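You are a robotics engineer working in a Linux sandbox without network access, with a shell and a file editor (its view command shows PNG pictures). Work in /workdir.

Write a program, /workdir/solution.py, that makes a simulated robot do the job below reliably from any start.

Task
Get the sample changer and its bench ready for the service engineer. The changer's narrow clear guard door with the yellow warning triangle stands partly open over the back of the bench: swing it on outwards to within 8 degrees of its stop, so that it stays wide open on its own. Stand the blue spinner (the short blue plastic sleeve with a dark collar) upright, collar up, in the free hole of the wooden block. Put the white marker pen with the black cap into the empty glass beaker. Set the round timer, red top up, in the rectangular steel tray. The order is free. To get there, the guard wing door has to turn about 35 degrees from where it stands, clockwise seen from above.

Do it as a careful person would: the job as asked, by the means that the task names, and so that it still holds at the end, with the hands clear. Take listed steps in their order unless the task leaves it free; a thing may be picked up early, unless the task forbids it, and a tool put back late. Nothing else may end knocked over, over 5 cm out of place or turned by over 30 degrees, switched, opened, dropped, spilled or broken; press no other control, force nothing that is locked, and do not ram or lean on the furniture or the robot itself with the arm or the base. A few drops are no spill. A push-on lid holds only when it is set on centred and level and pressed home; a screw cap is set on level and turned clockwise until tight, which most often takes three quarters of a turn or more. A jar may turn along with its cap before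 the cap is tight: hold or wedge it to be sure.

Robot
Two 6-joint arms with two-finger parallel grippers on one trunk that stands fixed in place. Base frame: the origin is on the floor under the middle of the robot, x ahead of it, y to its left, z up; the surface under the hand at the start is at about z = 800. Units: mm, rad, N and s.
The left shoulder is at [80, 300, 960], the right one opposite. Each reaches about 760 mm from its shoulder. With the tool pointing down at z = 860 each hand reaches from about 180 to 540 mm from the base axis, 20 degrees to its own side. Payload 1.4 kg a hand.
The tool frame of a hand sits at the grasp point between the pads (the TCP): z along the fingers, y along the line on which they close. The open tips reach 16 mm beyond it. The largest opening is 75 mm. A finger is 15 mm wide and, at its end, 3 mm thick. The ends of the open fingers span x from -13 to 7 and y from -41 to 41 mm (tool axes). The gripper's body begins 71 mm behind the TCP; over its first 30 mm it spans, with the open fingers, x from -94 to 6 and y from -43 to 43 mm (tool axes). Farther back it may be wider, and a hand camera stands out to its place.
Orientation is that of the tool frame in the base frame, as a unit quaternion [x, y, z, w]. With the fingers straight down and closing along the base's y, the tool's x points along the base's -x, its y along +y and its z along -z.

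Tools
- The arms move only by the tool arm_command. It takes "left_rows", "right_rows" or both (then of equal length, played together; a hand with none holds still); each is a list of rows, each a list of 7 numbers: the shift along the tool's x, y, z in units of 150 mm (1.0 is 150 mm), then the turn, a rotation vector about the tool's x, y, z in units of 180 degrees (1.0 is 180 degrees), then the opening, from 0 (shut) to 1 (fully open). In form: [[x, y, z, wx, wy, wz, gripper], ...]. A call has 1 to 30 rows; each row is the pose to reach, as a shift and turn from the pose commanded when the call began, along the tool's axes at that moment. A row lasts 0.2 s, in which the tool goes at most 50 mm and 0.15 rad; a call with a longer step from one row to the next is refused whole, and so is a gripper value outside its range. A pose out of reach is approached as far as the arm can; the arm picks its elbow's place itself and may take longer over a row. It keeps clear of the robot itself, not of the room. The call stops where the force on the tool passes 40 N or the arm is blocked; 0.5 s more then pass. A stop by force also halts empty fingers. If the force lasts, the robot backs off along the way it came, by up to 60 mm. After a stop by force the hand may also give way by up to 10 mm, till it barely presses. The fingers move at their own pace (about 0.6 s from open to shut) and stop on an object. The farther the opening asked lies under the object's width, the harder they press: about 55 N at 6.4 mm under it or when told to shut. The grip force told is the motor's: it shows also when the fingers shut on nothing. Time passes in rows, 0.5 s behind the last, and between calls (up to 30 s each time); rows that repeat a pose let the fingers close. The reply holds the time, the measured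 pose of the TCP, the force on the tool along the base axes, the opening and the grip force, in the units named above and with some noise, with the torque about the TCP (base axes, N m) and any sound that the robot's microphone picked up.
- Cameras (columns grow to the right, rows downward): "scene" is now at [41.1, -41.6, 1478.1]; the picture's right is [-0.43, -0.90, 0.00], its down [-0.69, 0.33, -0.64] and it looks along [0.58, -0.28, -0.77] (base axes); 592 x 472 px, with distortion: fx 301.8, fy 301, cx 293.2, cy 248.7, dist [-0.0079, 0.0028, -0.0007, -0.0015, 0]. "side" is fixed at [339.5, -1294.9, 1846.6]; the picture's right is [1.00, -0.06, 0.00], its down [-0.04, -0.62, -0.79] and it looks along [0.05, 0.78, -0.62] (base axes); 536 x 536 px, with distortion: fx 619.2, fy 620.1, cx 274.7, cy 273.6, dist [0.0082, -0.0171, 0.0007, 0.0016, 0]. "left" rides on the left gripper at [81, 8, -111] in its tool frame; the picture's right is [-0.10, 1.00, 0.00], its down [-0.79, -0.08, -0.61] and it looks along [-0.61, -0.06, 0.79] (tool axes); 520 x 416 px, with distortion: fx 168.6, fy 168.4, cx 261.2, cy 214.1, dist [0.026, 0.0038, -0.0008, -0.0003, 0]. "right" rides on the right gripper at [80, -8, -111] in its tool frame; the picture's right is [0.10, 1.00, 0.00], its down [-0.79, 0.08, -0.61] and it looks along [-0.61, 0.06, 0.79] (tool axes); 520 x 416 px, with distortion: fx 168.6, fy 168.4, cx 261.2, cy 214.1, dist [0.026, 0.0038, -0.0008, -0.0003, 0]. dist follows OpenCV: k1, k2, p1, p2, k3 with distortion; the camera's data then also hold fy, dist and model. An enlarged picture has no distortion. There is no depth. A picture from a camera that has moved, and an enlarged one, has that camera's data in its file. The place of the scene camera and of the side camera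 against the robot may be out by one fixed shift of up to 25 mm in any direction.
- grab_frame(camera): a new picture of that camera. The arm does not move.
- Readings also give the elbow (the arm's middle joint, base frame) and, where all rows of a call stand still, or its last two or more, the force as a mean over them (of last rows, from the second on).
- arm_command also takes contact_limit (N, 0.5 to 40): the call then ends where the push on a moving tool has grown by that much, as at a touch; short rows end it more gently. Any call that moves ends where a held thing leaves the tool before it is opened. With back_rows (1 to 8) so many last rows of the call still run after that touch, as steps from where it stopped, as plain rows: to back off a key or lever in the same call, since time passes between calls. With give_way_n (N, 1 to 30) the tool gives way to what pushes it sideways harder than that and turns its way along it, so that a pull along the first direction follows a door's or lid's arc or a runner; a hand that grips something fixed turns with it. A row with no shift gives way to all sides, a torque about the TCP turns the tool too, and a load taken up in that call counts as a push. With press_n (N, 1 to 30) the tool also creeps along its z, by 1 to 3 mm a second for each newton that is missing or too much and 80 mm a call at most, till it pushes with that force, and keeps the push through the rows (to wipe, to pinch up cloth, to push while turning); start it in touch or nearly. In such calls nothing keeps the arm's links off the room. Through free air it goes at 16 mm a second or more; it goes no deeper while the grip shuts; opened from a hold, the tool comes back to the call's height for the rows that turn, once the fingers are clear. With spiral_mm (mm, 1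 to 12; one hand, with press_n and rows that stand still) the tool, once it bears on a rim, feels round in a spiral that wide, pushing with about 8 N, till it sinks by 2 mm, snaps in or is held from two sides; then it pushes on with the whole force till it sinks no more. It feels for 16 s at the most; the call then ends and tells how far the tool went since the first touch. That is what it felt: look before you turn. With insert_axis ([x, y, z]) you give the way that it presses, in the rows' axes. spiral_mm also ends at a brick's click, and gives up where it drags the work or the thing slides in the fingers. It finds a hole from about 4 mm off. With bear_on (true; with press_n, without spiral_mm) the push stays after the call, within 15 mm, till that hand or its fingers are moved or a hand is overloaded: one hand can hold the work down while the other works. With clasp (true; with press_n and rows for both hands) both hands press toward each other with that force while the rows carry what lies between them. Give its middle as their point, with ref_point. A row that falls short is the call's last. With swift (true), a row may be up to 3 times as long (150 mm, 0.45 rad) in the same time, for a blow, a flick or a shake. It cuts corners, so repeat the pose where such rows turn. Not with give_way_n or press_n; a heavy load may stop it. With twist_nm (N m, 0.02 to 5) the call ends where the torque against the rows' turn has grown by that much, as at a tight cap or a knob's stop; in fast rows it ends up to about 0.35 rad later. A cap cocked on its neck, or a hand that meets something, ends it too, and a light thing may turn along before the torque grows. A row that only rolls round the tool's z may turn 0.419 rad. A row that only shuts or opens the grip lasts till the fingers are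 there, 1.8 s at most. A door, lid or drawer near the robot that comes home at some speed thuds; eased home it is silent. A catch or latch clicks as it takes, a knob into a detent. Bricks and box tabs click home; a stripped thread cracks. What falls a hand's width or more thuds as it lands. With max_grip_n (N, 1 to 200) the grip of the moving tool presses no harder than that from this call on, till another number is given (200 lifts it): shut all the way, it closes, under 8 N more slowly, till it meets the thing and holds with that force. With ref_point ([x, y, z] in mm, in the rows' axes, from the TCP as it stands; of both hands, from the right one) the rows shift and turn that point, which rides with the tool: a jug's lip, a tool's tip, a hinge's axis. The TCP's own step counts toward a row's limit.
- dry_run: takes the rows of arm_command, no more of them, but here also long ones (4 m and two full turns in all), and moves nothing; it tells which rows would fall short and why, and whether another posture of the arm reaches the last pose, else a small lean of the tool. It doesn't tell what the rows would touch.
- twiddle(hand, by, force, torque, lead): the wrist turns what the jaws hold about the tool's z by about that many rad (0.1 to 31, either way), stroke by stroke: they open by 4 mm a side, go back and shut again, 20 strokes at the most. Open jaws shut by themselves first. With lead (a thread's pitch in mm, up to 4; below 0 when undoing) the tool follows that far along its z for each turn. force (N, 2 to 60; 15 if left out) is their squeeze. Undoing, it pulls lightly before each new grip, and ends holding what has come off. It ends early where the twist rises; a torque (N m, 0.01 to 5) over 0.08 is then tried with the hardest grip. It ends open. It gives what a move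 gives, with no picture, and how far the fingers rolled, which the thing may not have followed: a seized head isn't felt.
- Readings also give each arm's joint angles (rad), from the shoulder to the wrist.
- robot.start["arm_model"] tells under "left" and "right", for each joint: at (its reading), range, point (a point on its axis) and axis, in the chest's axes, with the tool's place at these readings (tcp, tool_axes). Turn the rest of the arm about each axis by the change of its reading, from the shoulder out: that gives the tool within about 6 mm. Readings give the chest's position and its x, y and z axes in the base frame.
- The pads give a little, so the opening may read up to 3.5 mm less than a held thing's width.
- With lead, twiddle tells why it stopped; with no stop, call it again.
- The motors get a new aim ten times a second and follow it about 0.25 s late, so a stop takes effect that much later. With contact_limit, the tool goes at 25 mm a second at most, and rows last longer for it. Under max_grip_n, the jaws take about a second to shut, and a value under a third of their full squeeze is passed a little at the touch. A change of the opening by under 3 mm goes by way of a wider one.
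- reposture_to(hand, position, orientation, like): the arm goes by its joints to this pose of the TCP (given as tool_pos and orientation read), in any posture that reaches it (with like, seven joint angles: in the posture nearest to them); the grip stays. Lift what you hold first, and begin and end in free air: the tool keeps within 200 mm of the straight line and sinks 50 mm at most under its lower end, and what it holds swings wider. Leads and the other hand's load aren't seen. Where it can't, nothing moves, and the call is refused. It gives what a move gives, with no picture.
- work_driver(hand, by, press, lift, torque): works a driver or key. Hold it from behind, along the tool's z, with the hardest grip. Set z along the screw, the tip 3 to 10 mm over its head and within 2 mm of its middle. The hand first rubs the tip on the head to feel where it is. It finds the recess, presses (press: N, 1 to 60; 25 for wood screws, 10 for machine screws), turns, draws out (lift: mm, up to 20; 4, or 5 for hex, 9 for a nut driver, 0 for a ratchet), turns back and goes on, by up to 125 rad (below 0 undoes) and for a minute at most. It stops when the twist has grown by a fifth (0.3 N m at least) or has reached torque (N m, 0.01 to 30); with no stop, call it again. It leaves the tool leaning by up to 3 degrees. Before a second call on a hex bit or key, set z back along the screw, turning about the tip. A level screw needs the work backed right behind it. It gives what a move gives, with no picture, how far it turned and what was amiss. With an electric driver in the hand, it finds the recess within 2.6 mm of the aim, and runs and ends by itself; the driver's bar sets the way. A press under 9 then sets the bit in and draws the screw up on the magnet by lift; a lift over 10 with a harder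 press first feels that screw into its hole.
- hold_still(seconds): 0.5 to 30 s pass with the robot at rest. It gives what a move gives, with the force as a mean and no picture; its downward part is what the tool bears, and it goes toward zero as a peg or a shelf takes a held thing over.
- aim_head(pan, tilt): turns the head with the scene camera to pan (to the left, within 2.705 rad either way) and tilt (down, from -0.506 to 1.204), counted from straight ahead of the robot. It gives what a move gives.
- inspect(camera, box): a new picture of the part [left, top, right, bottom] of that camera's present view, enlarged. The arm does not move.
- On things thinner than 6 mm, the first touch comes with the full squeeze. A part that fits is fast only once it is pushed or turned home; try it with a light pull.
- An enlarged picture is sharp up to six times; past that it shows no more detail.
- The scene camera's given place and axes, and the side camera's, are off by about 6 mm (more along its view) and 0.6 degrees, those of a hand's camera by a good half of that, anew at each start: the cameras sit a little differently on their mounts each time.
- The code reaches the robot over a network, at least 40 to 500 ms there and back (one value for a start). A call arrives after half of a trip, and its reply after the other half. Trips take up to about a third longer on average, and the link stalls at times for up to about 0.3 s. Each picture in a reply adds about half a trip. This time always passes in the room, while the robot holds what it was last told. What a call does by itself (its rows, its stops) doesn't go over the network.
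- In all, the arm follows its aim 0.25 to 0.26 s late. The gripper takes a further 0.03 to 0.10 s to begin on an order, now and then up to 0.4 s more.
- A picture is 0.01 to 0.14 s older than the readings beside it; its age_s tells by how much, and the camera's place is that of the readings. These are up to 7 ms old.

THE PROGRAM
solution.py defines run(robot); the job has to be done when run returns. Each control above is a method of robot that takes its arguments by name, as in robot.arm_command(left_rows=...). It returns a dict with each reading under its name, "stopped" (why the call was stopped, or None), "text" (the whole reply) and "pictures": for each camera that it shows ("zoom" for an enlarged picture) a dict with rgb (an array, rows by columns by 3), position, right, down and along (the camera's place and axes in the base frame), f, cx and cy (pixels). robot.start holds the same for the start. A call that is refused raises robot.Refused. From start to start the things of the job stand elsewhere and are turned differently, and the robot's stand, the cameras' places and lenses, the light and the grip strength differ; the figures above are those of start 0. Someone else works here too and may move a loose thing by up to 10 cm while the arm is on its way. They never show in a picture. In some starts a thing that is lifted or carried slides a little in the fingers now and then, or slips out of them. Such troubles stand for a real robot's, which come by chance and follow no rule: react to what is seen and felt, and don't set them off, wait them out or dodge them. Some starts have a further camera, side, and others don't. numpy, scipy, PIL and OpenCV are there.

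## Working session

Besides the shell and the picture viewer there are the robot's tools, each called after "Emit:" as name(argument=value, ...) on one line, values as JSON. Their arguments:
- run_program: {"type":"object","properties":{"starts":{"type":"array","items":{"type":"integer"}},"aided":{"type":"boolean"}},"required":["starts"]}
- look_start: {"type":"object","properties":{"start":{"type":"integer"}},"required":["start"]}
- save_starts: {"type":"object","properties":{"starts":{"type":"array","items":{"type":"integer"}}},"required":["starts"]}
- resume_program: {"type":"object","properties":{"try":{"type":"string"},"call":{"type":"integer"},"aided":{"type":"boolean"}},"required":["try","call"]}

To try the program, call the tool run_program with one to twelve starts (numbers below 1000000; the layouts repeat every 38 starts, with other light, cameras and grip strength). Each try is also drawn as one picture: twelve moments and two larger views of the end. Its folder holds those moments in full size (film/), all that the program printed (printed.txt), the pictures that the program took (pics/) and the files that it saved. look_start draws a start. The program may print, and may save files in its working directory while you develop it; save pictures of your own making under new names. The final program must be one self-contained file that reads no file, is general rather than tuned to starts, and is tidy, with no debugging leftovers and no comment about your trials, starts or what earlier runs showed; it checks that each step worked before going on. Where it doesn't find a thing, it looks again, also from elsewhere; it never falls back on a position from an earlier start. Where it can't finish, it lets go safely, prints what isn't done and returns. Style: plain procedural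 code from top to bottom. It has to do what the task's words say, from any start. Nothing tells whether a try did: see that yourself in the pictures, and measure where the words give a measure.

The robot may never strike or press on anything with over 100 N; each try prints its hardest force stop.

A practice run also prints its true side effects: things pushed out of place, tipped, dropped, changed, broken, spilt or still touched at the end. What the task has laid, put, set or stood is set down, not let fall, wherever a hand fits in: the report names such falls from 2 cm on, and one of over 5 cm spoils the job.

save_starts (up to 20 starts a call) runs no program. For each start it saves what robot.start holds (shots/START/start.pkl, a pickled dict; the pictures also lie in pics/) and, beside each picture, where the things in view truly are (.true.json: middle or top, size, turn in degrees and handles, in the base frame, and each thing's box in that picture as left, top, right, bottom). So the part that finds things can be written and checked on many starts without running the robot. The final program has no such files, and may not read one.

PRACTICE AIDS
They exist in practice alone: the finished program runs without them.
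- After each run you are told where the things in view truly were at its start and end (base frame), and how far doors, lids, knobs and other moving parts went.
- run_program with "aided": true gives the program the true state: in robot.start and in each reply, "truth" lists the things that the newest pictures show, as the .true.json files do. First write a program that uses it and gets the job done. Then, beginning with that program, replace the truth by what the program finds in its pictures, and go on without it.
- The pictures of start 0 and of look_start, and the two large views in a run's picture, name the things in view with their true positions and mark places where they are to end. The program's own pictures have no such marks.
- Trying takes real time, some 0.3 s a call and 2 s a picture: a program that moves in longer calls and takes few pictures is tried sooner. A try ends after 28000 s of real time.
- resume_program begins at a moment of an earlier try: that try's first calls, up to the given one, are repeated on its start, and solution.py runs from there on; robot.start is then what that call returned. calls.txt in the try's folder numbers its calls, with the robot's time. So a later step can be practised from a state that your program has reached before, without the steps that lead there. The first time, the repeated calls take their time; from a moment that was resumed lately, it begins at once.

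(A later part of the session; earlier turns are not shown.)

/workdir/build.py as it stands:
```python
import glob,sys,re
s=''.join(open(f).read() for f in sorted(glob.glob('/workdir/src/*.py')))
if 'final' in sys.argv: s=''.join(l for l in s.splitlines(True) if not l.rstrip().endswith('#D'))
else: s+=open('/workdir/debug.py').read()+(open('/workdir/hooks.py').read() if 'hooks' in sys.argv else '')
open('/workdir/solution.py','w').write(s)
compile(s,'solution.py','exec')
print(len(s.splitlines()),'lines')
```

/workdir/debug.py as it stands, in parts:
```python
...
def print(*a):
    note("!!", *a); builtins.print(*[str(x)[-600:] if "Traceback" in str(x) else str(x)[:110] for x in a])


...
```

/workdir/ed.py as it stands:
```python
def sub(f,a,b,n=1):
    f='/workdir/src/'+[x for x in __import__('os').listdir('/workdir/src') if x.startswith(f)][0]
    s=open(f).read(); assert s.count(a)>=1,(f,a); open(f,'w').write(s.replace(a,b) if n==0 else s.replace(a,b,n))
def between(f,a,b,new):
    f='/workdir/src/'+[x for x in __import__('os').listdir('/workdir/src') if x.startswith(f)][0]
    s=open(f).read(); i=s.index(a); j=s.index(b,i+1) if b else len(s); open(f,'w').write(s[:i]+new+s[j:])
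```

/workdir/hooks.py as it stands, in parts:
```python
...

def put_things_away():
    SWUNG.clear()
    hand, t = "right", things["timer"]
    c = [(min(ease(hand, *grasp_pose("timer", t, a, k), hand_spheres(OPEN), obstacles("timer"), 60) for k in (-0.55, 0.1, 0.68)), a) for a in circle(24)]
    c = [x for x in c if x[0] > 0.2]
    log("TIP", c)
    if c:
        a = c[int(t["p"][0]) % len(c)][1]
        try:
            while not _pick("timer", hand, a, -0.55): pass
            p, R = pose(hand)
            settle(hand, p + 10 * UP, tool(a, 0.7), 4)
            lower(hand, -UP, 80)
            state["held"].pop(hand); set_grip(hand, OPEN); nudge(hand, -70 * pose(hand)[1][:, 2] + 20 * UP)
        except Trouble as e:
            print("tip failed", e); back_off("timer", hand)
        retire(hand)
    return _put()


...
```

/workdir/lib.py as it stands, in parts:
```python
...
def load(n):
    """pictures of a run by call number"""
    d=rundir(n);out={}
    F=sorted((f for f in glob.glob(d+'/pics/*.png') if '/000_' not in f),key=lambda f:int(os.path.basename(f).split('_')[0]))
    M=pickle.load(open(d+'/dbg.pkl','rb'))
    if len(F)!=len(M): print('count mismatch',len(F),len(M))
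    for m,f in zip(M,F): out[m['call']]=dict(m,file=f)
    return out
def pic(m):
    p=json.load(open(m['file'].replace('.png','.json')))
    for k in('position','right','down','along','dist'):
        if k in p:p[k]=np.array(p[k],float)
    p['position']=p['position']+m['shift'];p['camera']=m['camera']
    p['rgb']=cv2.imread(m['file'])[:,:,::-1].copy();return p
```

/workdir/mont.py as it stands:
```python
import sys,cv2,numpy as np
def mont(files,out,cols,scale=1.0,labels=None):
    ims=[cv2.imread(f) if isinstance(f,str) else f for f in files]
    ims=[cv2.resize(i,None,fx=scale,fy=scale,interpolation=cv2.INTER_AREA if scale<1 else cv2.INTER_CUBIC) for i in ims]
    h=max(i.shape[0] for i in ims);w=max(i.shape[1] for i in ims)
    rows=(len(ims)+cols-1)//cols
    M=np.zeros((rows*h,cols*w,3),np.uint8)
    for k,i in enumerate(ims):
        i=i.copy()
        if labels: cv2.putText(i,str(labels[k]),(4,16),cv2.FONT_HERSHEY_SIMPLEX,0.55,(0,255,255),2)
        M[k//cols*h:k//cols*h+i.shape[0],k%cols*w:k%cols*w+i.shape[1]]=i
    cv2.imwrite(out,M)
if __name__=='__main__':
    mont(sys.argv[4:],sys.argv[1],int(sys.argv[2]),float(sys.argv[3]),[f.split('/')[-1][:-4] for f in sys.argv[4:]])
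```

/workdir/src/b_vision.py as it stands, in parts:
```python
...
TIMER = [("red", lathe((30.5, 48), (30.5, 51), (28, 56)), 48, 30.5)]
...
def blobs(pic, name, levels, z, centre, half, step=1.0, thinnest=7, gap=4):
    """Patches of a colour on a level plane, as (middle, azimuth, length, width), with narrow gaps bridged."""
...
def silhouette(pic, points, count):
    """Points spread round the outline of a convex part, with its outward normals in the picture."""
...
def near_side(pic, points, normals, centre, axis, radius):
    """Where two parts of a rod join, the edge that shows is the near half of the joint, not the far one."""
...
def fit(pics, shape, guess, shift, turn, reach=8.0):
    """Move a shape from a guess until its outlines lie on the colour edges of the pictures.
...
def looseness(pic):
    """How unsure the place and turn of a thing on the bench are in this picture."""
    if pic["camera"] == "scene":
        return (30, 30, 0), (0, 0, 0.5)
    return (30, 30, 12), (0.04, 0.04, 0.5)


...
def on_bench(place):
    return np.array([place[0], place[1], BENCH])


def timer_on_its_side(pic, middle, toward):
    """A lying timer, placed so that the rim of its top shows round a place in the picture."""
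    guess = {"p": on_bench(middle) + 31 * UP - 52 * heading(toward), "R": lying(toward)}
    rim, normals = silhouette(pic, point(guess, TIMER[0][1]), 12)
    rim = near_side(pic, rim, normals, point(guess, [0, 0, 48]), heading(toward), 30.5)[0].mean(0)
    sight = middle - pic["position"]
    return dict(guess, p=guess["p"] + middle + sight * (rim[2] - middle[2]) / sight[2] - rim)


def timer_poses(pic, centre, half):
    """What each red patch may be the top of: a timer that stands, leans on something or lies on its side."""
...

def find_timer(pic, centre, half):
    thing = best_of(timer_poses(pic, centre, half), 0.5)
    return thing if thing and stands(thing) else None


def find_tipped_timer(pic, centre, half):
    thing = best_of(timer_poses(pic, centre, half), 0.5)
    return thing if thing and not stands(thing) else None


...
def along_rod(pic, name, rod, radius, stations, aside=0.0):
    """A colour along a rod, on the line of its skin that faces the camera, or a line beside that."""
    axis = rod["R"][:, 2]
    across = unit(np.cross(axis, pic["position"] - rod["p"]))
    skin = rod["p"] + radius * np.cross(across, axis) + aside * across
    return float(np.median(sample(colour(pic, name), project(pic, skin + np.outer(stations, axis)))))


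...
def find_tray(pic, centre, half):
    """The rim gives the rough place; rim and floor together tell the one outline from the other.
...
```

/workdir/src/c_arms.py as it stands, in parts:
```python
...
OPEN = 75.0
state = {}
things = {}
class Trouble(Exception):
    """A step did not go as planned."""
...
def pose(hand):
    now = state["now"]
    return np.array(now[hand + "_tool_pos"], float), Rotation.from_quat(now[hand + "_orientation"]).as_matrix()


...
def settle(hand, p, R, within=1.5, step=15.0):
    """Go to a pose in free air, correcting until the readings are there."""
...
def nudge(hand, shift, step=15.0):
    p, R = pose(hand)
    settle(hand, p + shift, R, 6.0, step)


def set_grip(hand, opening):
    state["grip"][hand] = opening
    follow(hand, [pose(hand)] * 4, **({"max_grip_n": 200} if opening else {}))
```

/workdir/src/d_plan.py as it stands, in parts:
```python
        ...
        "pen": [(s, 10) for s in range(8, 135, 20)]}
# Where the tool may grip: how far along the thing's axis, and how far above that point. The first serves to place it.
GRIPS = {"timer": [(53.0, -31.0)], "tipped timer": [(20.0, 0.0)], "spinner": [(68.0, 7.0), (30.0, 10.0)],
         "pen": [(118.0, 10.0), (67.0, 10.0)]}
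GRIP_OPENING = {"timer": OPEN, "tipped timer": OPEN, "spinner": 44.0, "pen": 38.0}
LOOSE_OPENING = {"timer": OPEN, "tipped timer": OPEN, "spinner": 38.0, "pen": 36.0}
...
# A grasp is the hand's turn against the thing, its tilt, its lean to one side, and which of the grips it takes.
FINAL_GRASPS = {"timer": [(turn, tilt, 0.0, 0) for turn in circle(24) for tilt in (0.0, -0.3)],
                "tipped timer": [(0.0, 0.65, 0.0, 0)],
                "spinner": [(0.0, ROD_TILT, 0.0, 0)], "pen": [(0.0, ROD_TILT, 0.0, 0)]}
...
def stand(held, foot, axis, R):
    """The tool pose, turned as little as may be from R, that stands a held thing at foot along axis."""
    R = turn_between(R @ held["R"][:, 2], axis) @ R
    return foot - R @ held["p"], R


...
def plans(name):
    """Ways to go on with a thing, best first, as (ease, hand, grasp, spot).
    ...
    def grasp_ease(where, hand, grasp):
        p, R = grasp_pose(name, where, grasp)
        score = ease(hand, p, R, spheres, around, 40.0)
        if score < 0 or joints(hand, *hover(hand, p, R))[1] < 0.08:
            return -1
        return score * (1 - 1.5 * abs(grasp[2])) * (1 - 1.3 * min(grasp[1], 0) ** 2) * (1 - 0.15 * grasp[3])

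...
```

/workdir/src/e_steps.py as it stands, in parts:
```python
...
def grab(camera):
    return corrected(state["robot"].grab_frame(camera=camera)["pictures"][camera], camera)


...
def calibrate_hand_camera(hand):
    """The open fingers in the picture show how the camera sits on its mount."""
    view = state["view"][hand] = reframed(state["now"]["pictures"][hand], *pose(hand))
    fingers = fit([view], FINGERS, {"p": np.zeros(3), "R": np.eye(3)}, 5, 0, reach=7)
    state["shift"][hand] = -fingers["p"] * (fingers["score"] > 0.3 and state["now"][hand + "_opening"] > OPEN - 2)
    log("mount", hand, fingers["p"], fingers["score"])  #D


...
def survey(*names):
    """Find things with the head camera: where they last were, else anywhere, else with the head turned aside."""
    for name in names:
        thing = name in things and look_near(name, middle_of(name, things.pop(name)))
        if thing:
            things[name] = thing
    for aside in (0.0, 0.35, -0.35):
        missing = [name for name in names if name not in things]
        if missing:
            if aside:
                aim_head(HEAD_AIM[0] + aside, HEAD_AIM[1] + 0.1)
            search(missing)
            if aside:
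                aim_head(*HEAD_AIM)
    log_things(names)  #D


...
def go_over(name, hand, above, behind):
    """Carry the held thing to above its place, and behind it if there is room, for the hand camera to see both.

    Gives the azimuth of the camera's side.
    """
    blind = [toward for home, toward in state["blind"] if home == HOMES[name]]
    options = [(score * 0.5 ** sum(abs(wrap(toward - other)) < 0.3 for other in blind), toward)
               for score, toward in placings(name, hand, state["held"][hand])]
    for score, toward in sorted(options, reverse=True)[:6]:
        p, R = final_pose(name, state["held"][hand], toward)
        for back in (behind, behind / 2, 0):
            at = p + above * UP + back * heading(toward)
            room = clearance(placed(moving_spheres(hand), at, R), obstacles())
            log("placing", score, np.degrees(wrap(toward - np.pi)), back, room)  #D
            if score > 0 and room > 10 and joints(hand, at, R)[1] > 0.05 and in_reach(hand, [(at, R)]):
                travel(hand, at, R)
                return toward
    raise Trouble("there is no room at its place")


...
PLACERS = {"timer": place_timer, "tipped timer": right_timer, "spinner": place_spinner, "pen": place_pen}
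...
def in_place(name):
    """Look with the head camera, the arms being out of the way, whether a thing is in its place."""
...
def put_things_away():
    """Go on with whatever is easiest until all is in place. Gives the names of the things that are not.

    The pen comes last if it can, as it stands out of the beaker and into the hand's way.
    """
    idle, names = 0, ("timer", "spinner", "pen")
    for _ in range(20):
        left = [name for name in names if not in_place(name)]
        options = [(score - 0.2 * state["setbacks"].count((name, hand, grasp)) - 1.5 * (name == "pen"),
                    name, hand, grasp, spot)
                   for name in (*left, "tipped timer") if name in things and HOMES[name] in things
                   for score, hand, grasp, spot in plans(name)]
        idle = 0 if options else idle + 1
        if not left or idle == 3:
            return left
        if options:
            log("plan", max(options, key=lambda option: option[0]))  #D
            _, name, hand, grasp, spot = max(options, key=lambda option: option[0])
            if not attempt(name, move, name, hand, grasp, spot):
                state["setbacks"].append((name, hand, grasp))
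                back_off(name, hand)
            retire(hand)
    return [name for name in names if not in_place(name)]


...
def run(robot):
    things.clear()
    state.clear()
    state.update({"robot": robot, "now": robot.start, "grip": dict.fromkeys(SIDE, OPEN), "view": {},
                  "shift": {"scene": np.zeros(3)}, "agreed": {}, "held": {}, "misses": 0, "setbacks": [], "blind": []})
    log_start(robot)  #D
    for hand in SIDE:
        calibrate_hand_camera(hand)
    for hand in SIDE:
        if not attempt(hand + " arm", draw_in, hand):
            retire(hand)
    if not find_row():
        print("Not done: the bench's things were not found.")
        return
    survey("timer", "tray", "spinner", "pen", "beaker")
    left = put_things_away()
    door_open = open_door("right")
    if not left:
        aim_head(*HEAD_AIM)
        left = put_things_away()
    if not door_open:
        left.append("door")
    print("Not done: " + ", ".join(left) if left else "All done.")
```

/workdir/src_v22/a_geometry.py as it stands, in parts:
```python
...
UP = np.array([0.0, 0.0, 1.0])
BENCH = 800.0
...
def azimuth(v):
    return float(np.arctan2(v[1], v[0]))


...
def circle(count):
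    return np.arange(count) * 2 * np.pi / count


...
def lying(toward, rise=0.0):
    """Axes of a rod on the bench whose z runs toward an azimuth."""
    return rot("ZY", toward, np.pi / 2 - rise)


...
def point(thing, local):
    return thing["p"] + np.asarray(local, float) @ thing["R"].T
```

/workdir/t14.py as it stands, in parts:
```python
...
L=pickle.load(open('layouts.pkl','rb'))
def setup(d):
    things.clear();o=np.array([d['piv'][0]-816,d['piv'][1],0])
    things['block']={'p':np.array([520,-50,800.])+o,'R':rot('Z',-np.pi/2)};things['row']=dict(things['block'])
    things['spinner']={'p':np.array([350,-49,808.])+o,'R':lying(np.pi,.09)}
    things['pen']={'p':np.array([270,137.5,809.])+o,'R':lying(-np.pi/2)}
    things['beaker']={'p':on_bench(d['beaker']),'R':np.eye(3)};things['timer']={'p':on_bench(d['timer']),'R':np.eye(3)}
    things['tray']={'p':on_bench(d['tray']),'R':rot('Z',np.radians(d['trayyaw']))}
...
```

```bash
cd /workdir && cat > e17.py <<'EOF'
from ed import *
sub('d','''GRIPS = {"timer": [(53.0, -31.0)], "tipped timer": [(20.0, 0.0)], "spinner": [(68.0, 7.0), (30.0, 10.0)],
         "pen": [(118.0, 10.0), (67.0, 10.0)]}''','''GRIPS = {"timer": [(53.0, -31.0), (53.0, -6.0)], "tipped timer": [(20.0, 0.0)],
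         "spinner": [(68.0, 7.0), (30.0, 10.0)], "pen": [(118.0, 10.0), (67.0, 10.0)]}''')
sub('d',"The first serves to place it.","The first is the best.")
sub('d','''[(turn, tilt, 0.0, 0) for turn in circle(24) for tilt in (0.0, -0.3)],''','''[(turn, tilt, 0.0, grip) for turn in circle(24) for tilt in (0.0, -0.3) for grip in (0, 1)],''')
sub('d','(1 - 0.15 * grasp[3])','(1 - (0.7 if name == "timer" else 0.15) * grasp[3])')
sub('e','''    things.pop(name)
    nudge(hand, 40 * UP)''','''    state["lifted"].add(name.split()[-1])
    things.pop(name)
    nudge(hand, 40 * UP)''')
sub('e','''*pose(hand))
    set_grip(hand, LOOSE_OPENING[name])''','''*pose(hand))
    state["lifted"].discard(name.split()[-1])
    set_grip(hand, LOOSE_OPENING[name])''')
between('e','def put_things_away','        options = [','''def still_to_do():
    """The things that are not in place. One that slipped is among them until it has been set down by hand."""
    return [name for name in ("timer", "spinner", "pen") if not in_place(name) or name in state["lifted"]]


def put_things_away():
    """Go on with whatever is easiest until all is in place. Gives the names of the things that are not.

    The pen comes last if it can, as it stands out of the beaker and into the hand's way.
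    """
    idle = 0
    for _ in range(20):
        left = still_to_do()
''')
sub('e','    return [name for name in names if not in_place(name)]\n','    return still_to_do()\n')
sub('e','''"held": {}, "misses": 0, "setbacks": [], "blind": []})''','''"held": {}, "lifted": set(),
                  "misses": 0, "setbacks": [], "blind": []})''')
EOF
python3 e17.py; cat > t50.py <<'EOF'
from t14 import *
rng=np.random.default_rng(0)
for d in L[::3]:
    setup(d);s=''
    for off in ([0,0],[55,0],[66,31],[-66,31],[-66,-31],[0,31],[40,-31]):
        things['timer']={'p':point(things['tray'],[*off,0]),'R':np.eye(3)}
        P=plans('timer'); s+=' | '+('%.2f %s g%d %s'%(P[0][0],P[0][1][0],P[0][2][3],'spot' if P[0][3] else '') if P else 'NONE')
    print(d['i'],s)
EOF
python3 t50.py; python3 t14.py | cut -c1-44 | grep -v g0; cat hooks.py
```

```text
0  | 1.03 r g0  | 0.36 r g0  | 0.08 r g0  | 0.08 r g0  | 0.10 r g0  | 0.46 r g0  | 0.30 r g0 
3  | 1.03 r g0  | 0.30 r g0  | 0.09 r g0  | 0.09 r g0  | 0.08 r g0  | 0.60 r g0  | 0.14 r g1 
6  | 1.03 r g0  | 0.47 r g0  | 0.09 r g0  | 0.09 r g0  | 0.07 r g0  | 0.65 r g0  | 0.15 r g1 
9  | 1.04 r g0  | 0.49 r g0  | 0.11 r g0  | 0.12 r g0  | 0.12 r g0  | 0.25 r g0  | 0.33 r g0 
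12  | 1.03 r g0  | 0.39 r g0  | 0.09 r g0  | 0.10 r g0  | 0.10 r g0  | 0.72 r g0  | 0.23 r g0 
15  | 1.04 r g0  | 0.57 r g0  | 0.12 r g0  | 0.10 r g0  | 0.12 r g0  | 0.24 r g1  | 0.31 r g0 
18  | 1.03 r g0  | 0.33 r g0  | 0.07 r g0  | 0.09 r g0  | 0.09 r g0  | 0.19 r g1  | 0.31 r g0 
21  | 1.03 r g0  | 0.39 r g0  | 0.10 r g0  | 0.10 r g0  | 0.09 r g0  | 0.73 r g0  | 0.15 r g1 
24  | 1.04 r g0  | 0.53 r g0  | 0.12 r g0  | 0.12 r g0  | 0.12 r g0  | 0.84 r g0  | 0.15 r g1 
27  | 1.03 r g0  | 0.30 r g0  | 0.05 r g1  | 0.09 r g0  | 0.09 r g0  | 0.18 r g1  | 0.30 r g0 
30  | 1.04 r g0  | 0.51 r g0  | 0.11 r g0  | 0.11 r g0  | 0.11 r g0  | 0.81 r g0  | 0.15 r g1 
33  | 1.02 r g0  | 0.45 r g0  | 0.09 r g0  | 0.09 r g0  | 0.08 r g0  | 0.61 r g0  | 0.31 r g0 
36  | 1.03 r g0  | 0.36 r g0  | 0.10 r g0  | 0.10 r g0  | 0.08 r g0  | 0.69 r g0  | 0.15 r g1 

_put, _pick = put_things_away, pick
SWUNG = set()


def put_things_away():
    SWUNG.clear()
    hand, t = "right", things["timer"]
    c = [(min(ease(hand, *grasp_pose("timer", t, a, k), hand_spheres(OPEN), obstacles("timer"), 60) for k in (-0.55, 0.1, 0.68)), a) for a in circle(24)]
    c = [x for x in c if x[0] > 0.2]
    log("TIP", c)
    if c:
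        a = c[int(t["p"][0]) % len(c)][1]
        try:
            while not _pick("timer", hand, a, -0.55): pass
            p, R = pose(hand)
            settle(hand, p + 10 * UP, tool(a, 0.7), 4)
            lower(hand, -UP, 80)
            state["held"].pop(hand); set_grip(hand, OPEN); nudge(hand, -70 * pose(hand)[1][:, 2] + 20 * UP)
        except Trouble as e:
            print("tip failed", e); back_off("timer", hand)
        retire(hand)
    return _put()


def pick(name, hand, turn, tilt):
    ok = _pick(name, hand, turn, tilt)
    if ok and name in ("spinner", "pen") and tilt > 0.5 and name not in SWUNG:
        SWUNG.add(name)
        nudge(hand, 20 * UP)
        for g in (3, 2, 1.4, 1):
            follow(hand, [pose(hand)] * 5, max_grip_n=g)
            follow(hand, [pose(hand)] * 5, max_grip_n=200)
            h = state["held"][hand]
            if not in_hand(name, hand, grab(hand)): break
        state["held"][hand] = h
    return ok
```

```bash
cd /workdir && cat > e18.py <<'EOF'
from ed import *
sub('d','(53.0, -6.0)','(53.0, -4.0)')
sub('d','(0.7 if name == "timer" else 0.15)','(0.45 if name == "timer" else 0.15)')
EOF
python3 e18.py; python3 t50.py | head -5; python3 t14.py | cut -c1-44 | grep -v g0
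cat > hooks.py <<'EOF'

_place_timer = place_timer
DROPPED = []


def place_timer(hand):
    if DROPPED:
        return _place_timer(hand)
    DROPPED.append(1)
    toward = go_over("timer", hand, 60, 0)
    tray = find_tray(grab(hand), things["tray"]["p"], 120)
    k = int(things["tray"]["p"][0]) % 4
    off = [[60, 26], [-60, 26], [-60, -26], [60, -26]][k]
    settle(hand, *stand(state["held"][hand], point(tray, [*off, 66]), UP, pose(hand)[1]), 3)
    state["held"].pop(hand)
    set_grip(hand, OPEN)
    raise Trouble("test drop")


PLACERS["timer"] = place_timer
_still = still_to_do


def still_to_do():
    return ["timer"] * (not in_place("timer") or "timer" in state["lifted"])


def open_door(hand):
    DROPPED.clear()
    return True
EOF
python3 build.py hooks
```

```text
0  | 1.03 r g0  | 0.42 r g1  | 0.15 r g1  | 0.15 r g1  | 0.15 r g1  | 0.46 r g0  | 0.30 r g0 
3  | 1.03 r g0  | 0.41 r g1  | 0.14 r g1  | 0.14 r g1  | 0.14 r g1  | 0.60 r g0  | 0.29 r g1 
6  | 1.03 r g0  | 0.47 r g0  | 0.15 r g1  | 0.15 r g1  | 0.15 r g1  | 0.65 r g0  | 0.30 r g1 
9  | 1.04 r g0  | 0.49 r g0  | 0.16 r g1  | 0.16 r g1  | 0.16 r g1  | 0.47 r g1  | 0.33 r g0 
12  | 1.03 r g0  | 0.42 r g1  | 0.15 r g1  | 0.15 r g1  | 0.15 r g1  | 0.72 r g0  | 0.30 r g1 
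1607 lines
```

Emit:
run_program(starts=[309,44,99,391], aided=true)

```text
start 309: the program ran to its end; ended at 91 s after 83 calls; force stops 0; side effects: none; picture: runs/025_start309/film.png
truly, at the start (base frame, mm): guard wing door middle [761.0, -8.0, 1194.0], turned to 65.0 degrees (shut 0.0, open 100.0); spare spinner middle [313.0, 51.0, 811.0], turned -90.0 degrees; free spinner block hole top [520.0, -40.0, 806.0], turned -90.0 degrees; marker pen middle [270.0, 170.0, 809.0], turned -90.0 degrees; lab beaker middle [409.0, 155.0, 847.0], turned -148.0 degrees; kitchen timer middle [269.0, -162.0, 817.0], turned 67.0 degrees; parts tray middle [293.0, -340.0, 812.0], turned -82.0 degrees; empty white-capped tube middle [505.0, 298.0, 895.0], turned -90.0 degrees; filled yellow-capped tube middle [505.0, 330.0, 895.0], turned -90.0 degrees; empty blue-capped tube middle [505.0, 266.0, 895.0], turned -90.0 degrees; tube rack middle [505.0, 330.0, 835.0], turned -90.0 degrees; filled green-capped tube middle [505.0, 362.0, 895.0], turned -90.0 degrees; filled blue-capped tube middle [505.0, 394.0, 895.0], turned -90.0 degrees; vial cap middle [535.0, -286.0, 861.0], turned -90.0 degrees; vial cap middle [535.0, -332.0, 861.0], turned -90.0 degrees; sample vial middle [535.0, -286.0, 834.0], turned -90.0 degrees
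truly, at the end (base frame, mm): guard wing door middle [761.0, -8.0, 1194.0], turned to 65.0 degrees (shut 0.0, open 100.0); spare spinner middle [313.0, 51.0, 811.0], turned -90.0 degrees; free spinner block hole top [520.0, -40.0, 806.0], turned -90.0 degrees; marker pen middle [270.0, 170.0, 809.0], turned -90.0 degrees; lab beaker middle [409.0, 155.0, 847.0], turned -148.0 degrees; kitchen timer middle [296.0, -343.0, 821.0], turned 113.0 degrees; parts tray middle [293.0, -340.0, 812.0], turned -82.0 degrees; dial middle [296.0, -343.0, 852.0], turned to 0.0 degrees (shut 0.0, open 355.0)
truly, parts that move: guard wing door turns from 0 (shut) to 100 (open) degrees: 65 at the start, 65 to 65 on the way, 65 at the end; dial turns from 0 (shut) to 355 (open) degrees: 0 at the start, 0 to 0 on the way, 0 at the end
timer: test drop
All done.

start 44: the program ran to its end; ended at 150 s after 113 calls; force stops 0; side effects: none; picture: runs/025_start44/film.png
truly, at the start (base frame, mm): guard wing door middle [761.0, -108.0, 1194.0], turned to 65.0 degrees (shut 0.0, open 100.0); spare spinner middle [313.0, -49.0, 811.0], turned -90.0 degrees; free spinner block hole top [520.0, -140.0, 806.0], turned -90.0 degrees; marker pen middle [270.0, 70.0, 809.0], turned -90.0 degrees; lab beaker middle [431.0, 14.0, 847.0], turned -168.0 degrees; kitchen timer middle [257.0, -138.0, 817.0], turned -54.0 degrees; parts tray middle [354.0, -366.0, 812.0], turned 96.0 degrees; filled blue-capped tube middle [505.0, 294.0, 895.0], turned -90.0 degrees; filled red-capped tube middle [505.0, 326.0, 895.0], turned -90.0 degrees; filled green-capped tube middle [505.0, 262.0, 895.0], turned -90.0 degrees; filled yellow-capped tube middle [505.0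, 230.0, 895.0], turned -90.0 degrees; tube rack middle [505.0, 230.0, 835.0], turned -90.0 degrees; depth gauge middle [530.0, -260.0, 865.0], turned -90.0 degrees; tube cap middle [505.0, 294.0, 982.0], turned -90.0 degrees; empty white-capped tube middle [505.0, 198.0, 895.0], turned -90.0 degrees; tube cap middle [505.0, 326.0, 982.0], turned -90.0 degrees
truly, at the end (base frame, mm): guard wing door middle [761.0, -108.0, 1194.0], turned to 65.0 degrees (shut 0.0, open 100.0); spare spinner middle [313.0, -49.0, 811.0], turned -90.0 degrees; free spinner block hole top [520.0, -140.0, 806.0], turned -90.0 degrees; marker pen middle [270.0, 70.0, 809.0], turned -90.0 degrees; lab beaker middle [431.0, 14.0, 847.0], turned -168.0 degrees; kitchen timer middle [352.0, -368.0, 821.0], turned 31.0 degrees; parts tray middle [354.0, -366.0, 812.0], turned 96.0 degrees; dial middle [352.0, -368.0, 852.0], turned to 0.7 degrees (shut 0.0, open 355.0)
truly, parts that move: guard wing door turns from 0 (shut) to 100 (open) degrees: 65 at the start, 65 to 65 on the way, 65 at the end; dial turns from 0 (shut) to 355 (open) degrees: 0 at the start, 0 to 1.9 on the way, 0.7 at the end; top bench drawer slides from 0 (shut) to 380 (open) mm: 0 at the start, 0 to 0 on the way, 0 at the end
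timer: the grip missed
timer: test drop
All done.

start 99: the program ran to its end; ended at 109 s after 83 calls; force stops 0; side effects: none; picture: runs/025_start99/film.png
truly, at the start (base frame, mm): guard wing door middle [811.0, -108.0, 1194.0], turned to 65.0 degrees (shut 0.0, open 100.0); spare spinner middle [363.0, -49.0, 811.0], turned -90.0 degrees; free spinner block hole top [570.0, -140.0, 806.0], turned -90.0 degrees; marker pen middle [320.0, 70.0, 809.0], turned -90.0 degrees; lab beaker middle [451.0, 103.0, 847.0], turned 174.0 degrees; kitchen timer middle [406.0, -275.0, 817.0], turned -81.0 degrees; parts tray middle [358.0, -471.0, 812.0], turned -68.0 degrees; dial middle [406.0, -275.0, 848.0], turned to 0.0 degrees (shut 0.0, open 355.0); filled blue-capped tube middle [555.0, 294.0, 895.0], turned -90.0 degrees; filled red-capped tube middle [555.0, 326.0, 895.0], turned -90.0 degrees; filled green-capped tube middle [555.0, 262.0, 895.0], turned -90.0 degrees; filled yellow-capped tube middle [555.0, 230.0, 895.0], turned -90.0 degrees; tube rack middle [555.0, 230.0, 835.0], turned -90.0 degrees; tube cap middle [555.0, 294.0, 982.0], turned -90.0 degrees; tube cap middle [555.0, 326.0, 982.0], turned -90.0 degrees; empty white-capped tube middle [555.0, 198.0, 895.0], turned -90.0 degrees
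truly, at the end (base frame, mm): guard wing door middle [811.0, -108.0, 1194.0], turned to 65.0 degrees (shut 0.0, open 100.0); spare spinner middle [363.0, -49.0, 811.0], turned -90.0 degrees; free spinner block hole top [570.0, -140.0, 806.0], turned -90.0 degrees; marker pen middle [320.0, 70.0, 809.0], turned -90.0 degrees; lab beaker middle [451.0, 103.0, 847.0], turned 174.0 degrees; kitchen timer middle [367.0, -475.0, 821.0], turned -48.0 degrees; parts tray middle [358.0, -471.0, 812.0], turned -68.0 degrees; dial middle [367.0, -475.0, 852.0], turned to 0.3 degrees (shut 0.0, open 355.0)
truly, parts that move: guard wing door turns from 0 (shut) to 100 (open) degrees: 65 at the start, 65 to 65 on the way, 65 at the end; dial turns from 0 (shut) to 355 (open) degrees: 0 at the start, 0 to 1 on the way, 0.3 at the end
timer: test drop
All done.

start 391: the program ran to its end; ended at 135 s after 154 calls; force stops 0; side effects: timer tipped; kitchen timer was let fall 3 cm into its place; picture: runs/025_start391/film.png
truly, at the start (base frame, mm): guard wing door middle [761.0, 92.0, 1194.0], turned to 65.0 degrees (shut 0.0, open 100.0); spare spinner middle [313.0, 151.0, 811.0], turned -90.0 degrees; free spinner block hole top [520.0, 60.0, 806.0], turned -90.0 degrees; marker pen middle [270.0, 270.0, 809.0], turned -90.0 degrees; lab beaker middle [390.0, 257.0, 847.0], turned -147.0 degrees; kitchen timer middle [378.0, 15.0, 817.0], turned -92.0 degrees; parts tray middle [346.0, -314.0, 812.0], turned 10.0 degrees; vial cap middle [535.0, -278.0, 861.0], turned -90.0 degrees; sample vial middle [535.0, -278.0, 834.0], turned -90.0 degrees; vial cap middle [535.0, -232.0, 861.0], turned -90.0 degrees; sample vial middle [535.0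, -232.0, 834.0], turned -90.0 degrees; vial cap middle [535.0, -186.0, 861.0], turned -90.0 degrees; vial rack middle [560.0, -255.0, 812.0], turned -90.0 degrees; sample vial middle [535.0, -186.0, 834.0], turned -90.0 degrees; vial cap middle [585.0, -278.0, 861.0], turned -90.0 degrees; sample vial middle [585.0, -278.0, 834.0], turned -90.0 degrees
truly, at the end (base frame, mm): guard wing door middle [761.0, 92.0, 1194.0], turned to 65.0 degrees (shut 0.0, open 100.0); spare spinner middle [313.0, 151.0, 811.0], turned -90.0 degrees; free spinner block hole top [520.0, 60.0, 806.0], turned -90.0 degrees; marker pen middle [270.0, 270.0, 809.0], turned -90.0 degrees; lab beaker middle [390.0, 257.0, 847.0], turned -147.0 degrees; kitchen timer middle [407.0, -281.0, 837.0], turned 165.0 degrees; parts tray middle [346.0, -314.0, 812.0], turned 10.0 degrees
truly, parts that move: guard wing door turns from 0 (shut) to 100 (open) degrees: 65 at the start, 65 to 65 on the way, 65 at the end; dial turns from 0 (shut) to 355 (open) degrees: 0 at the start, 0 to 0.4 on the way, 0.1 at the end
timer: test drop
Not done: timer
```

```bash
cd /workdir && ./L 25 391 | sed -n '10,50p'; python3 - <<'EOF'
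from lib import *
M=load((25,391)); print([(k,m['camera'][0]) for k,m in M.items()][20:40]); print(M[max(M)]['truth']['kitchen timer'])
EOF
```

```text
[21 18] seen timer {p [383.8  21.1 800. ] x [57.3  0.3  0. ] z [-0.  -0.  57.3] s 0.98} err [5.8 6.1]
[21 18] plan (1.06 timer right (3.40 -0.30 0.00 0) None)
[26 36] far timer {p [374.7  34.3 809.5] x [57.3 -1.8  0.2] z [-0.3 -3.6 57.2] s 1.00} shift [-9.5  9.9  0. ]
[30 39] near timer {p [372.4  35.  810.5] x [57.3 -2.   0.3] z [-0.5 -4.3 57.1] s 1.00} [-2.4  0.   1. ]
[33 41] near timer {p [372.   34.6 810.7] x [57.3 -2.2  0.3] z [-0.4 -4.4 57.1] s 1.00} [-0.4 -0.5  0.2]
[35 45] grasp timer [371.6  30.8 831.9] truth (378.00 15.00 817.00)
[39 49] in hand timer [ -9.5   0.  -30.2] -15.97 -> [ -8.6  -2.2 -29.9] [-15.8  -1.7] (0.45 0.45)
[39 49] placing 1.16 -75.00 0 50.37
!! timer: test drop
[50 66] seen tray {p [ 342.1 -296.5  800. ] x [56.3 10.8  0. ] z [ 0.   0.  57.3] s 0.79} err [-3.9 17.5]
[67 77] seen timer None err None
[84 89] seen tipped timer None err None
[85 89] seen tray {p [ 342.1 -296.5  800. ] x [56.3 10.8  0. ] z [ 0.   0.  57.3] s 0.79} err [-3.9 17.5]
[102 100] seen timer None err None
[119 112] seen tipped timer None err None
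[120 112] seen tray {p [ 342.1 -296.5  800. ] x [56.3 10.8  0. ] z [ 0.   0.  57.3] s 0.80} err [-3.9 17.5]
[137 123] seen timer None err None
[154 135] seen tipped timer None err None
!! Not done: timer
[(53, 's'), (55, 's'), (56, 's'), (57, 's'), (58, 's'), (60, 's'), (62, 's'), (63, 's'), (64, 's'), (65, 's'), (67, 's'), (68, 's'), (69, 's'), (70, 's'), (72, 's'), (73, 's'), (74, 's'), (75, 's'), (77, 's'), (79, 's')]
{'name': 'kitchen timer', 'centre': [407.0, -281.0, 837.0], 'size': [62.0, 62.0, 34.0], 'yaw': 165.0, 'tilt': 52, 'foot_top_z': [794.0, 880.0]}
```

```bash
cd /workdir && python3 - <<'EOF'
from lib import *
M=load((25,391))
cv2.imwrite('v/a.png',np.hstack([pic(M[k])['rgb'][:,:,::-1] for k in (50,51)]))
EOF
```

```text
(no output)
```

View /workdir/v/a.png

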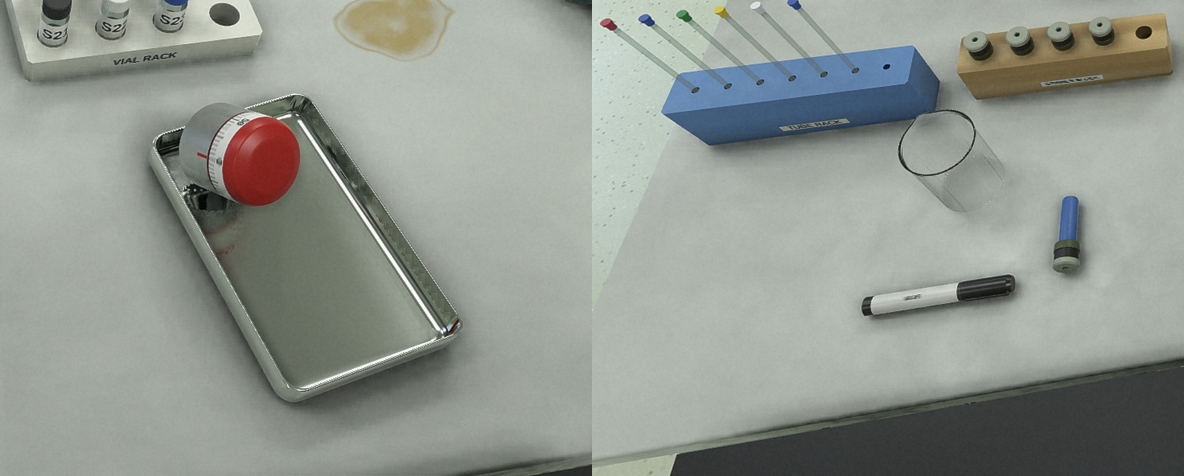

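```bash
cd /workdir && cat > t51.py <<'EOF'
from lib import *
M=load((25,391));P=pic(M[50]);c=M[51]['things']['tray']['p']
print(blobs(P, "red", (0.3,), BENCH + 53, c, 150, thinnest=3))
print([(round(t['score'],2),t['R'][:,2]*57.3) for t in sorted(timer_poses(P,c,150),key=lambda t:-t['score'])[:4]])
def tipped(pic, middle, toward, rise):
    R=lying(toward,rise)
    guess = {"p": on_bench(middle) + (31*np.cos(rise)+8*(rise>0)) * UP - 52 * R[:,2]*[1,1,0], "R": R}
    rim, normals = silhouette(pic, point(guess, TIMER[0][1]), 12)
    rim = near_side(pic, rim, normals, point(guess, [0, 0, 48]), R[:,2], 30.5)[0].mean(0)
    sight = middle - pic["position"]
    return dict(guess, p=guess["p"] + middle + sight * (rim[2] - middle[2]) / sight[2] - rim)
out=[]
for middle,*_ in blobs(P, "red", (0.3,), BENCH + 53, c, 150, thinnest=3):
  for rise in (0.45,0.9):
    for toward in circle(8):
        t=fit([P],TIMER,tipped(P,middle,toward,rise),(30,30,6),0.25)
        out.append(t)
out.sort(key=lambda t:-t['score'])
for t in out[:8]: print(round(t['score'],2),point(t,[0,0,17]),np.degrees(azimuth(t['R'][:,2])).round(),np.degrees(np.arccos(t['R'][2,2])).round(), round(along_rod(P,'light',t,30.5,range(36,47)),2), round(along_rod(P,'light',t,30.5,range(5,30)),2))
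EOF
python3 t51.py
```

```text
[(array([ 384.7, -275.1,  853. ]), 2.5108436304344184, np.float64(64.87981938568764), np.float64(41.267492714339234))]
[(np.float64(0.22), array([-0. ,  0. , 57.3])), (np.float64(0.22), array([10.9, 56.3,  0. ])), (np.float64(0.18), array([-21.6, -53.1,  -0. ])), (np.float64(0.15), array([39.5, 41.6, -0. ]))]
0.97 [ 404.  -263.2  837.4] -157.0 53.0 1.17 0.81
0.95 [ 402.  -261.3  841.4] -157.0 54.0 1.17 0.8
0.95 [ 401.4 -260.6  842.3] -156.0 54.0 1.17 0.81
0.95 [ 404.3 -263.4  836.9] -157.0 53.0 1.17 0.81
0.83 [ 374.2 -298.4  844.6] 85.0 57.0 0.7 0.77
0.8 [ 377.2 -300.2  837.9] 84.0 55.0 0.68 0.77
0.77 [ 378.4 -301.   837.1] 85.0 56.0 0.69 0.77
0.65 [ 372.7 -298.   845.4] 79.0 60.0 0.64 0.77
```

```bash
cd /workdir && cat > e19.py <<'EOF'
from ed import *
between('b','def timer_on_its_side','def find_timer','''def tipped_timer(pic, middle, toward, rise):
    """A timer that lies or leans toward an azimuth, placed so that the rim of its top shows round a place."""
    R = lying(toward, rise)
    guess = {"p": on_bench(middle) + 31 * UP - 52 * R[:, 2] * [1, 1, 0], "R": R}
    rim, normals = silhouette(pic, point(guess, TIMER[0][1]), 12)
    rim = near_side(pic, rim, normals, point(guess, [0, 0, 48]), R[:, 2], 30.5)[0].mean(0)
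    sight = middle - pic["position"]
    return dict(guess, p=guess["p"] + middle + sight * (rim[2] - middle[2]) / sight[2] - rim)


def timer_poses(pic, centre, half):
    """What each red patch may be the top of: a timer that stands, lies on its side or leans on something."""
    things = []
    for middle, _, length, _ in blobs(pic, "red", (0.3,), BENCH + 53, centre, half, thinnest=3):
        if 35 < length < 90:
            upright = fit([pic], TIMER, {"p": on_bench(middle), "R": np.eye(3)}, *looseness(pic))
            things.append(dict(upright, score=fit([pic], TIMER, upright, 8, 0)["score"]))
            if things[-1]["score"] < 0.85:
                things += [fit([pic], TIMER, tipped_timer(pic, middle, toward, 0), *looseness(pic))
                           for toward in circle(16)]
                guesses = [tipped_timer(pic, middle, toward, rise) for toward in circle(8) for rise in (0.45, 0.9)]
                leaning = [fit([pic], TIMER, guess, (20, 20, 8), 0.25) for guess in [upright, *guesses]]
                things += [dict(thing, score=thing["score"] - 0.3) for thing in leaning]
    return things


def stands(thing):
    return thing["R"][2, 2] > 0.85


''')
sub('d','"tipped timer": [(20.0, 0.0)]','"tipped timer": [(20.0, 0.0), (26.0, 10.0)]')
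sub('d','"tipped timer": [(0.0, 0.65, 0.0, 0)]','"tipped timer": [(0.0, 0.65, 0.0, grip) for grip in (0, 1)]')
EOF
cp -r src src_v23; python3 e19.py; cat > t52.py <<'EOF'
from lib import *
M=load((25,391));P=pic(M[50]);things.update(M[51]['things'])
t=find_tipped_timer(P,things['tray']['p'],150);print(t['score'],point(t,[0,0,17]),t['R'][:,2]*57.3)
things['tipped timer']=t
for p in plans('tipped timer')[:3]: print(p[:3],p[3] and (p[3]['p'],p[3]['R'][:,2]))
import t14
for d in t14.L[::4]:
    t14.setup(d);t14.things.pop('timer');s=''
    for off,az in (([62,31],210),([-62,31],-30),([-62,-31],30),([62,-31],150),([0,50],-90),([0,-50],90),([80,0],180),([-80,0],0)):
        tr=t14.things['tray'];R=tr['R']@lying(np.radians(az),0.65)
        t14.things['tipped timer']={'p':point(tr,[*off,37])-17*R[:,2],'R':R}
        P=t14.plans('tipped timer'); s+=' | '+('%.2f %s g%d %s'%(P[0][0],P[0][1][0],P[0][2][3],'spot' if P[0][3] else '    ') if P else 'NONE          ')
    print(d['i'],s)
EOF
python3 t52.py
```

```text
0.6499999999999999 [ 404.1 -263.3  837.5] [-42.4 -17.6  34.4]
(np.float64(0.14916141492321994), 'right', (3.141592653589793, 0.0, 0.0, 1)) (array([ 358.8, -164. ,  827.3]), array([-0.6,  0.5,  0.6]))
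(np.float64(0.14849898163725203), 'right', (3.141592653589793, 0.0, 0.0, 1)) (array([ 398.8, -164. ,  827.3]), array([-0.6,  0.5,  0.6]))
(np.float64(0.14773454128829658), 'right', (3.141592653589793, 0.0, 0.0, 1)) (array([ 354.7, -167.7,  827.3]), array([-0.4,  0.7,  0.6]))
0  | 0.08 r g1 spot | 0.23 r g1      | 0.13 r g1 spot | 0.08 r g1 spot | 0.46 r g1      | 0.36 r g1      | 0.18 r g1 spot | 0.28 r g1 spot
4  | 0.25 r g1      | 0.14 r g1 spot | 0.26 r g1      | 0.13 r g1 spot | 0.19 r g1 spot | 0.18 r g1 spot | 0.58 r g1      | 0.60 r g1     
8  | 0.22 r g1      | 0.24 r g1      | 0.13 r g1 spot | 0.24 r g1      | 0.19 r g1 spot | 0.17 r g1 spot | 0.61 r g1      | 0.62 r g1     
12  | 0.14 r g1 spot | 0.14 r g1 spot | 0.23 r g1      | 0.13 r g1 spot | 0.35 r g1      | 0.46 r g1      | 0.23 r g1 spot | 0.26 r g1 spot
16  | 0.13 r g1 spot | 0.25 r g1      | 0.14 r g1 spot | 0.24 r g1      | 0.17 r g1 spot | 0.18 r g1 spot | 0.60 r g1      | 0.60 r g1     
20  | 0.25 r g1      | 0.24 l g1      | 0.25 r g1      | 0.06 l g1 spot | 0.20 r g1 spot | 0.17 r g1 spot | 0.10 l g1 spot | 0.30 r g1 spot
24  | 0.24 r g1      | 0.13 r g1 spot | 0.24 r g1      | 0.13 r g1 spot | 0.18 r g1 spot | 0.17 r g1 spot | 0.61 r g1      | 0.60 r g1     
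28  | 0.25 r g1      | 0.23 r g1      | 0.25 r g1      | 0.15 r g1 spot | 0.46 r g1      | 0.21 r g1 spot | 0.29 r g1 spot | 0.59 r g1     
32  | 0.11 r g1 spot | 0.25 r g1      | 0.14 r g1 spot | 0.25 r g1      | 0.17 r g1 spot | 0.20 r g1 spot | 0.18 r g1 spot | 0.31 r g1 spot
36  | 0.25 r g1      | 0.14 r g1 spot | 0.26 r g1      | 0.13 r g1 spot | 0.21 r g1 spot | 0.18 r g1 spot | 0.58 r g1      | 0.59 r g1     
```

```bash
cd /workdir && sed -i 's/off = \[\[60, 26\].*/off = [[70, 36], [-60, 26], [-70, -36], [20, -48]][k]/' hooks.py && python3 build.py hooks
```

```text
1609 lines
```

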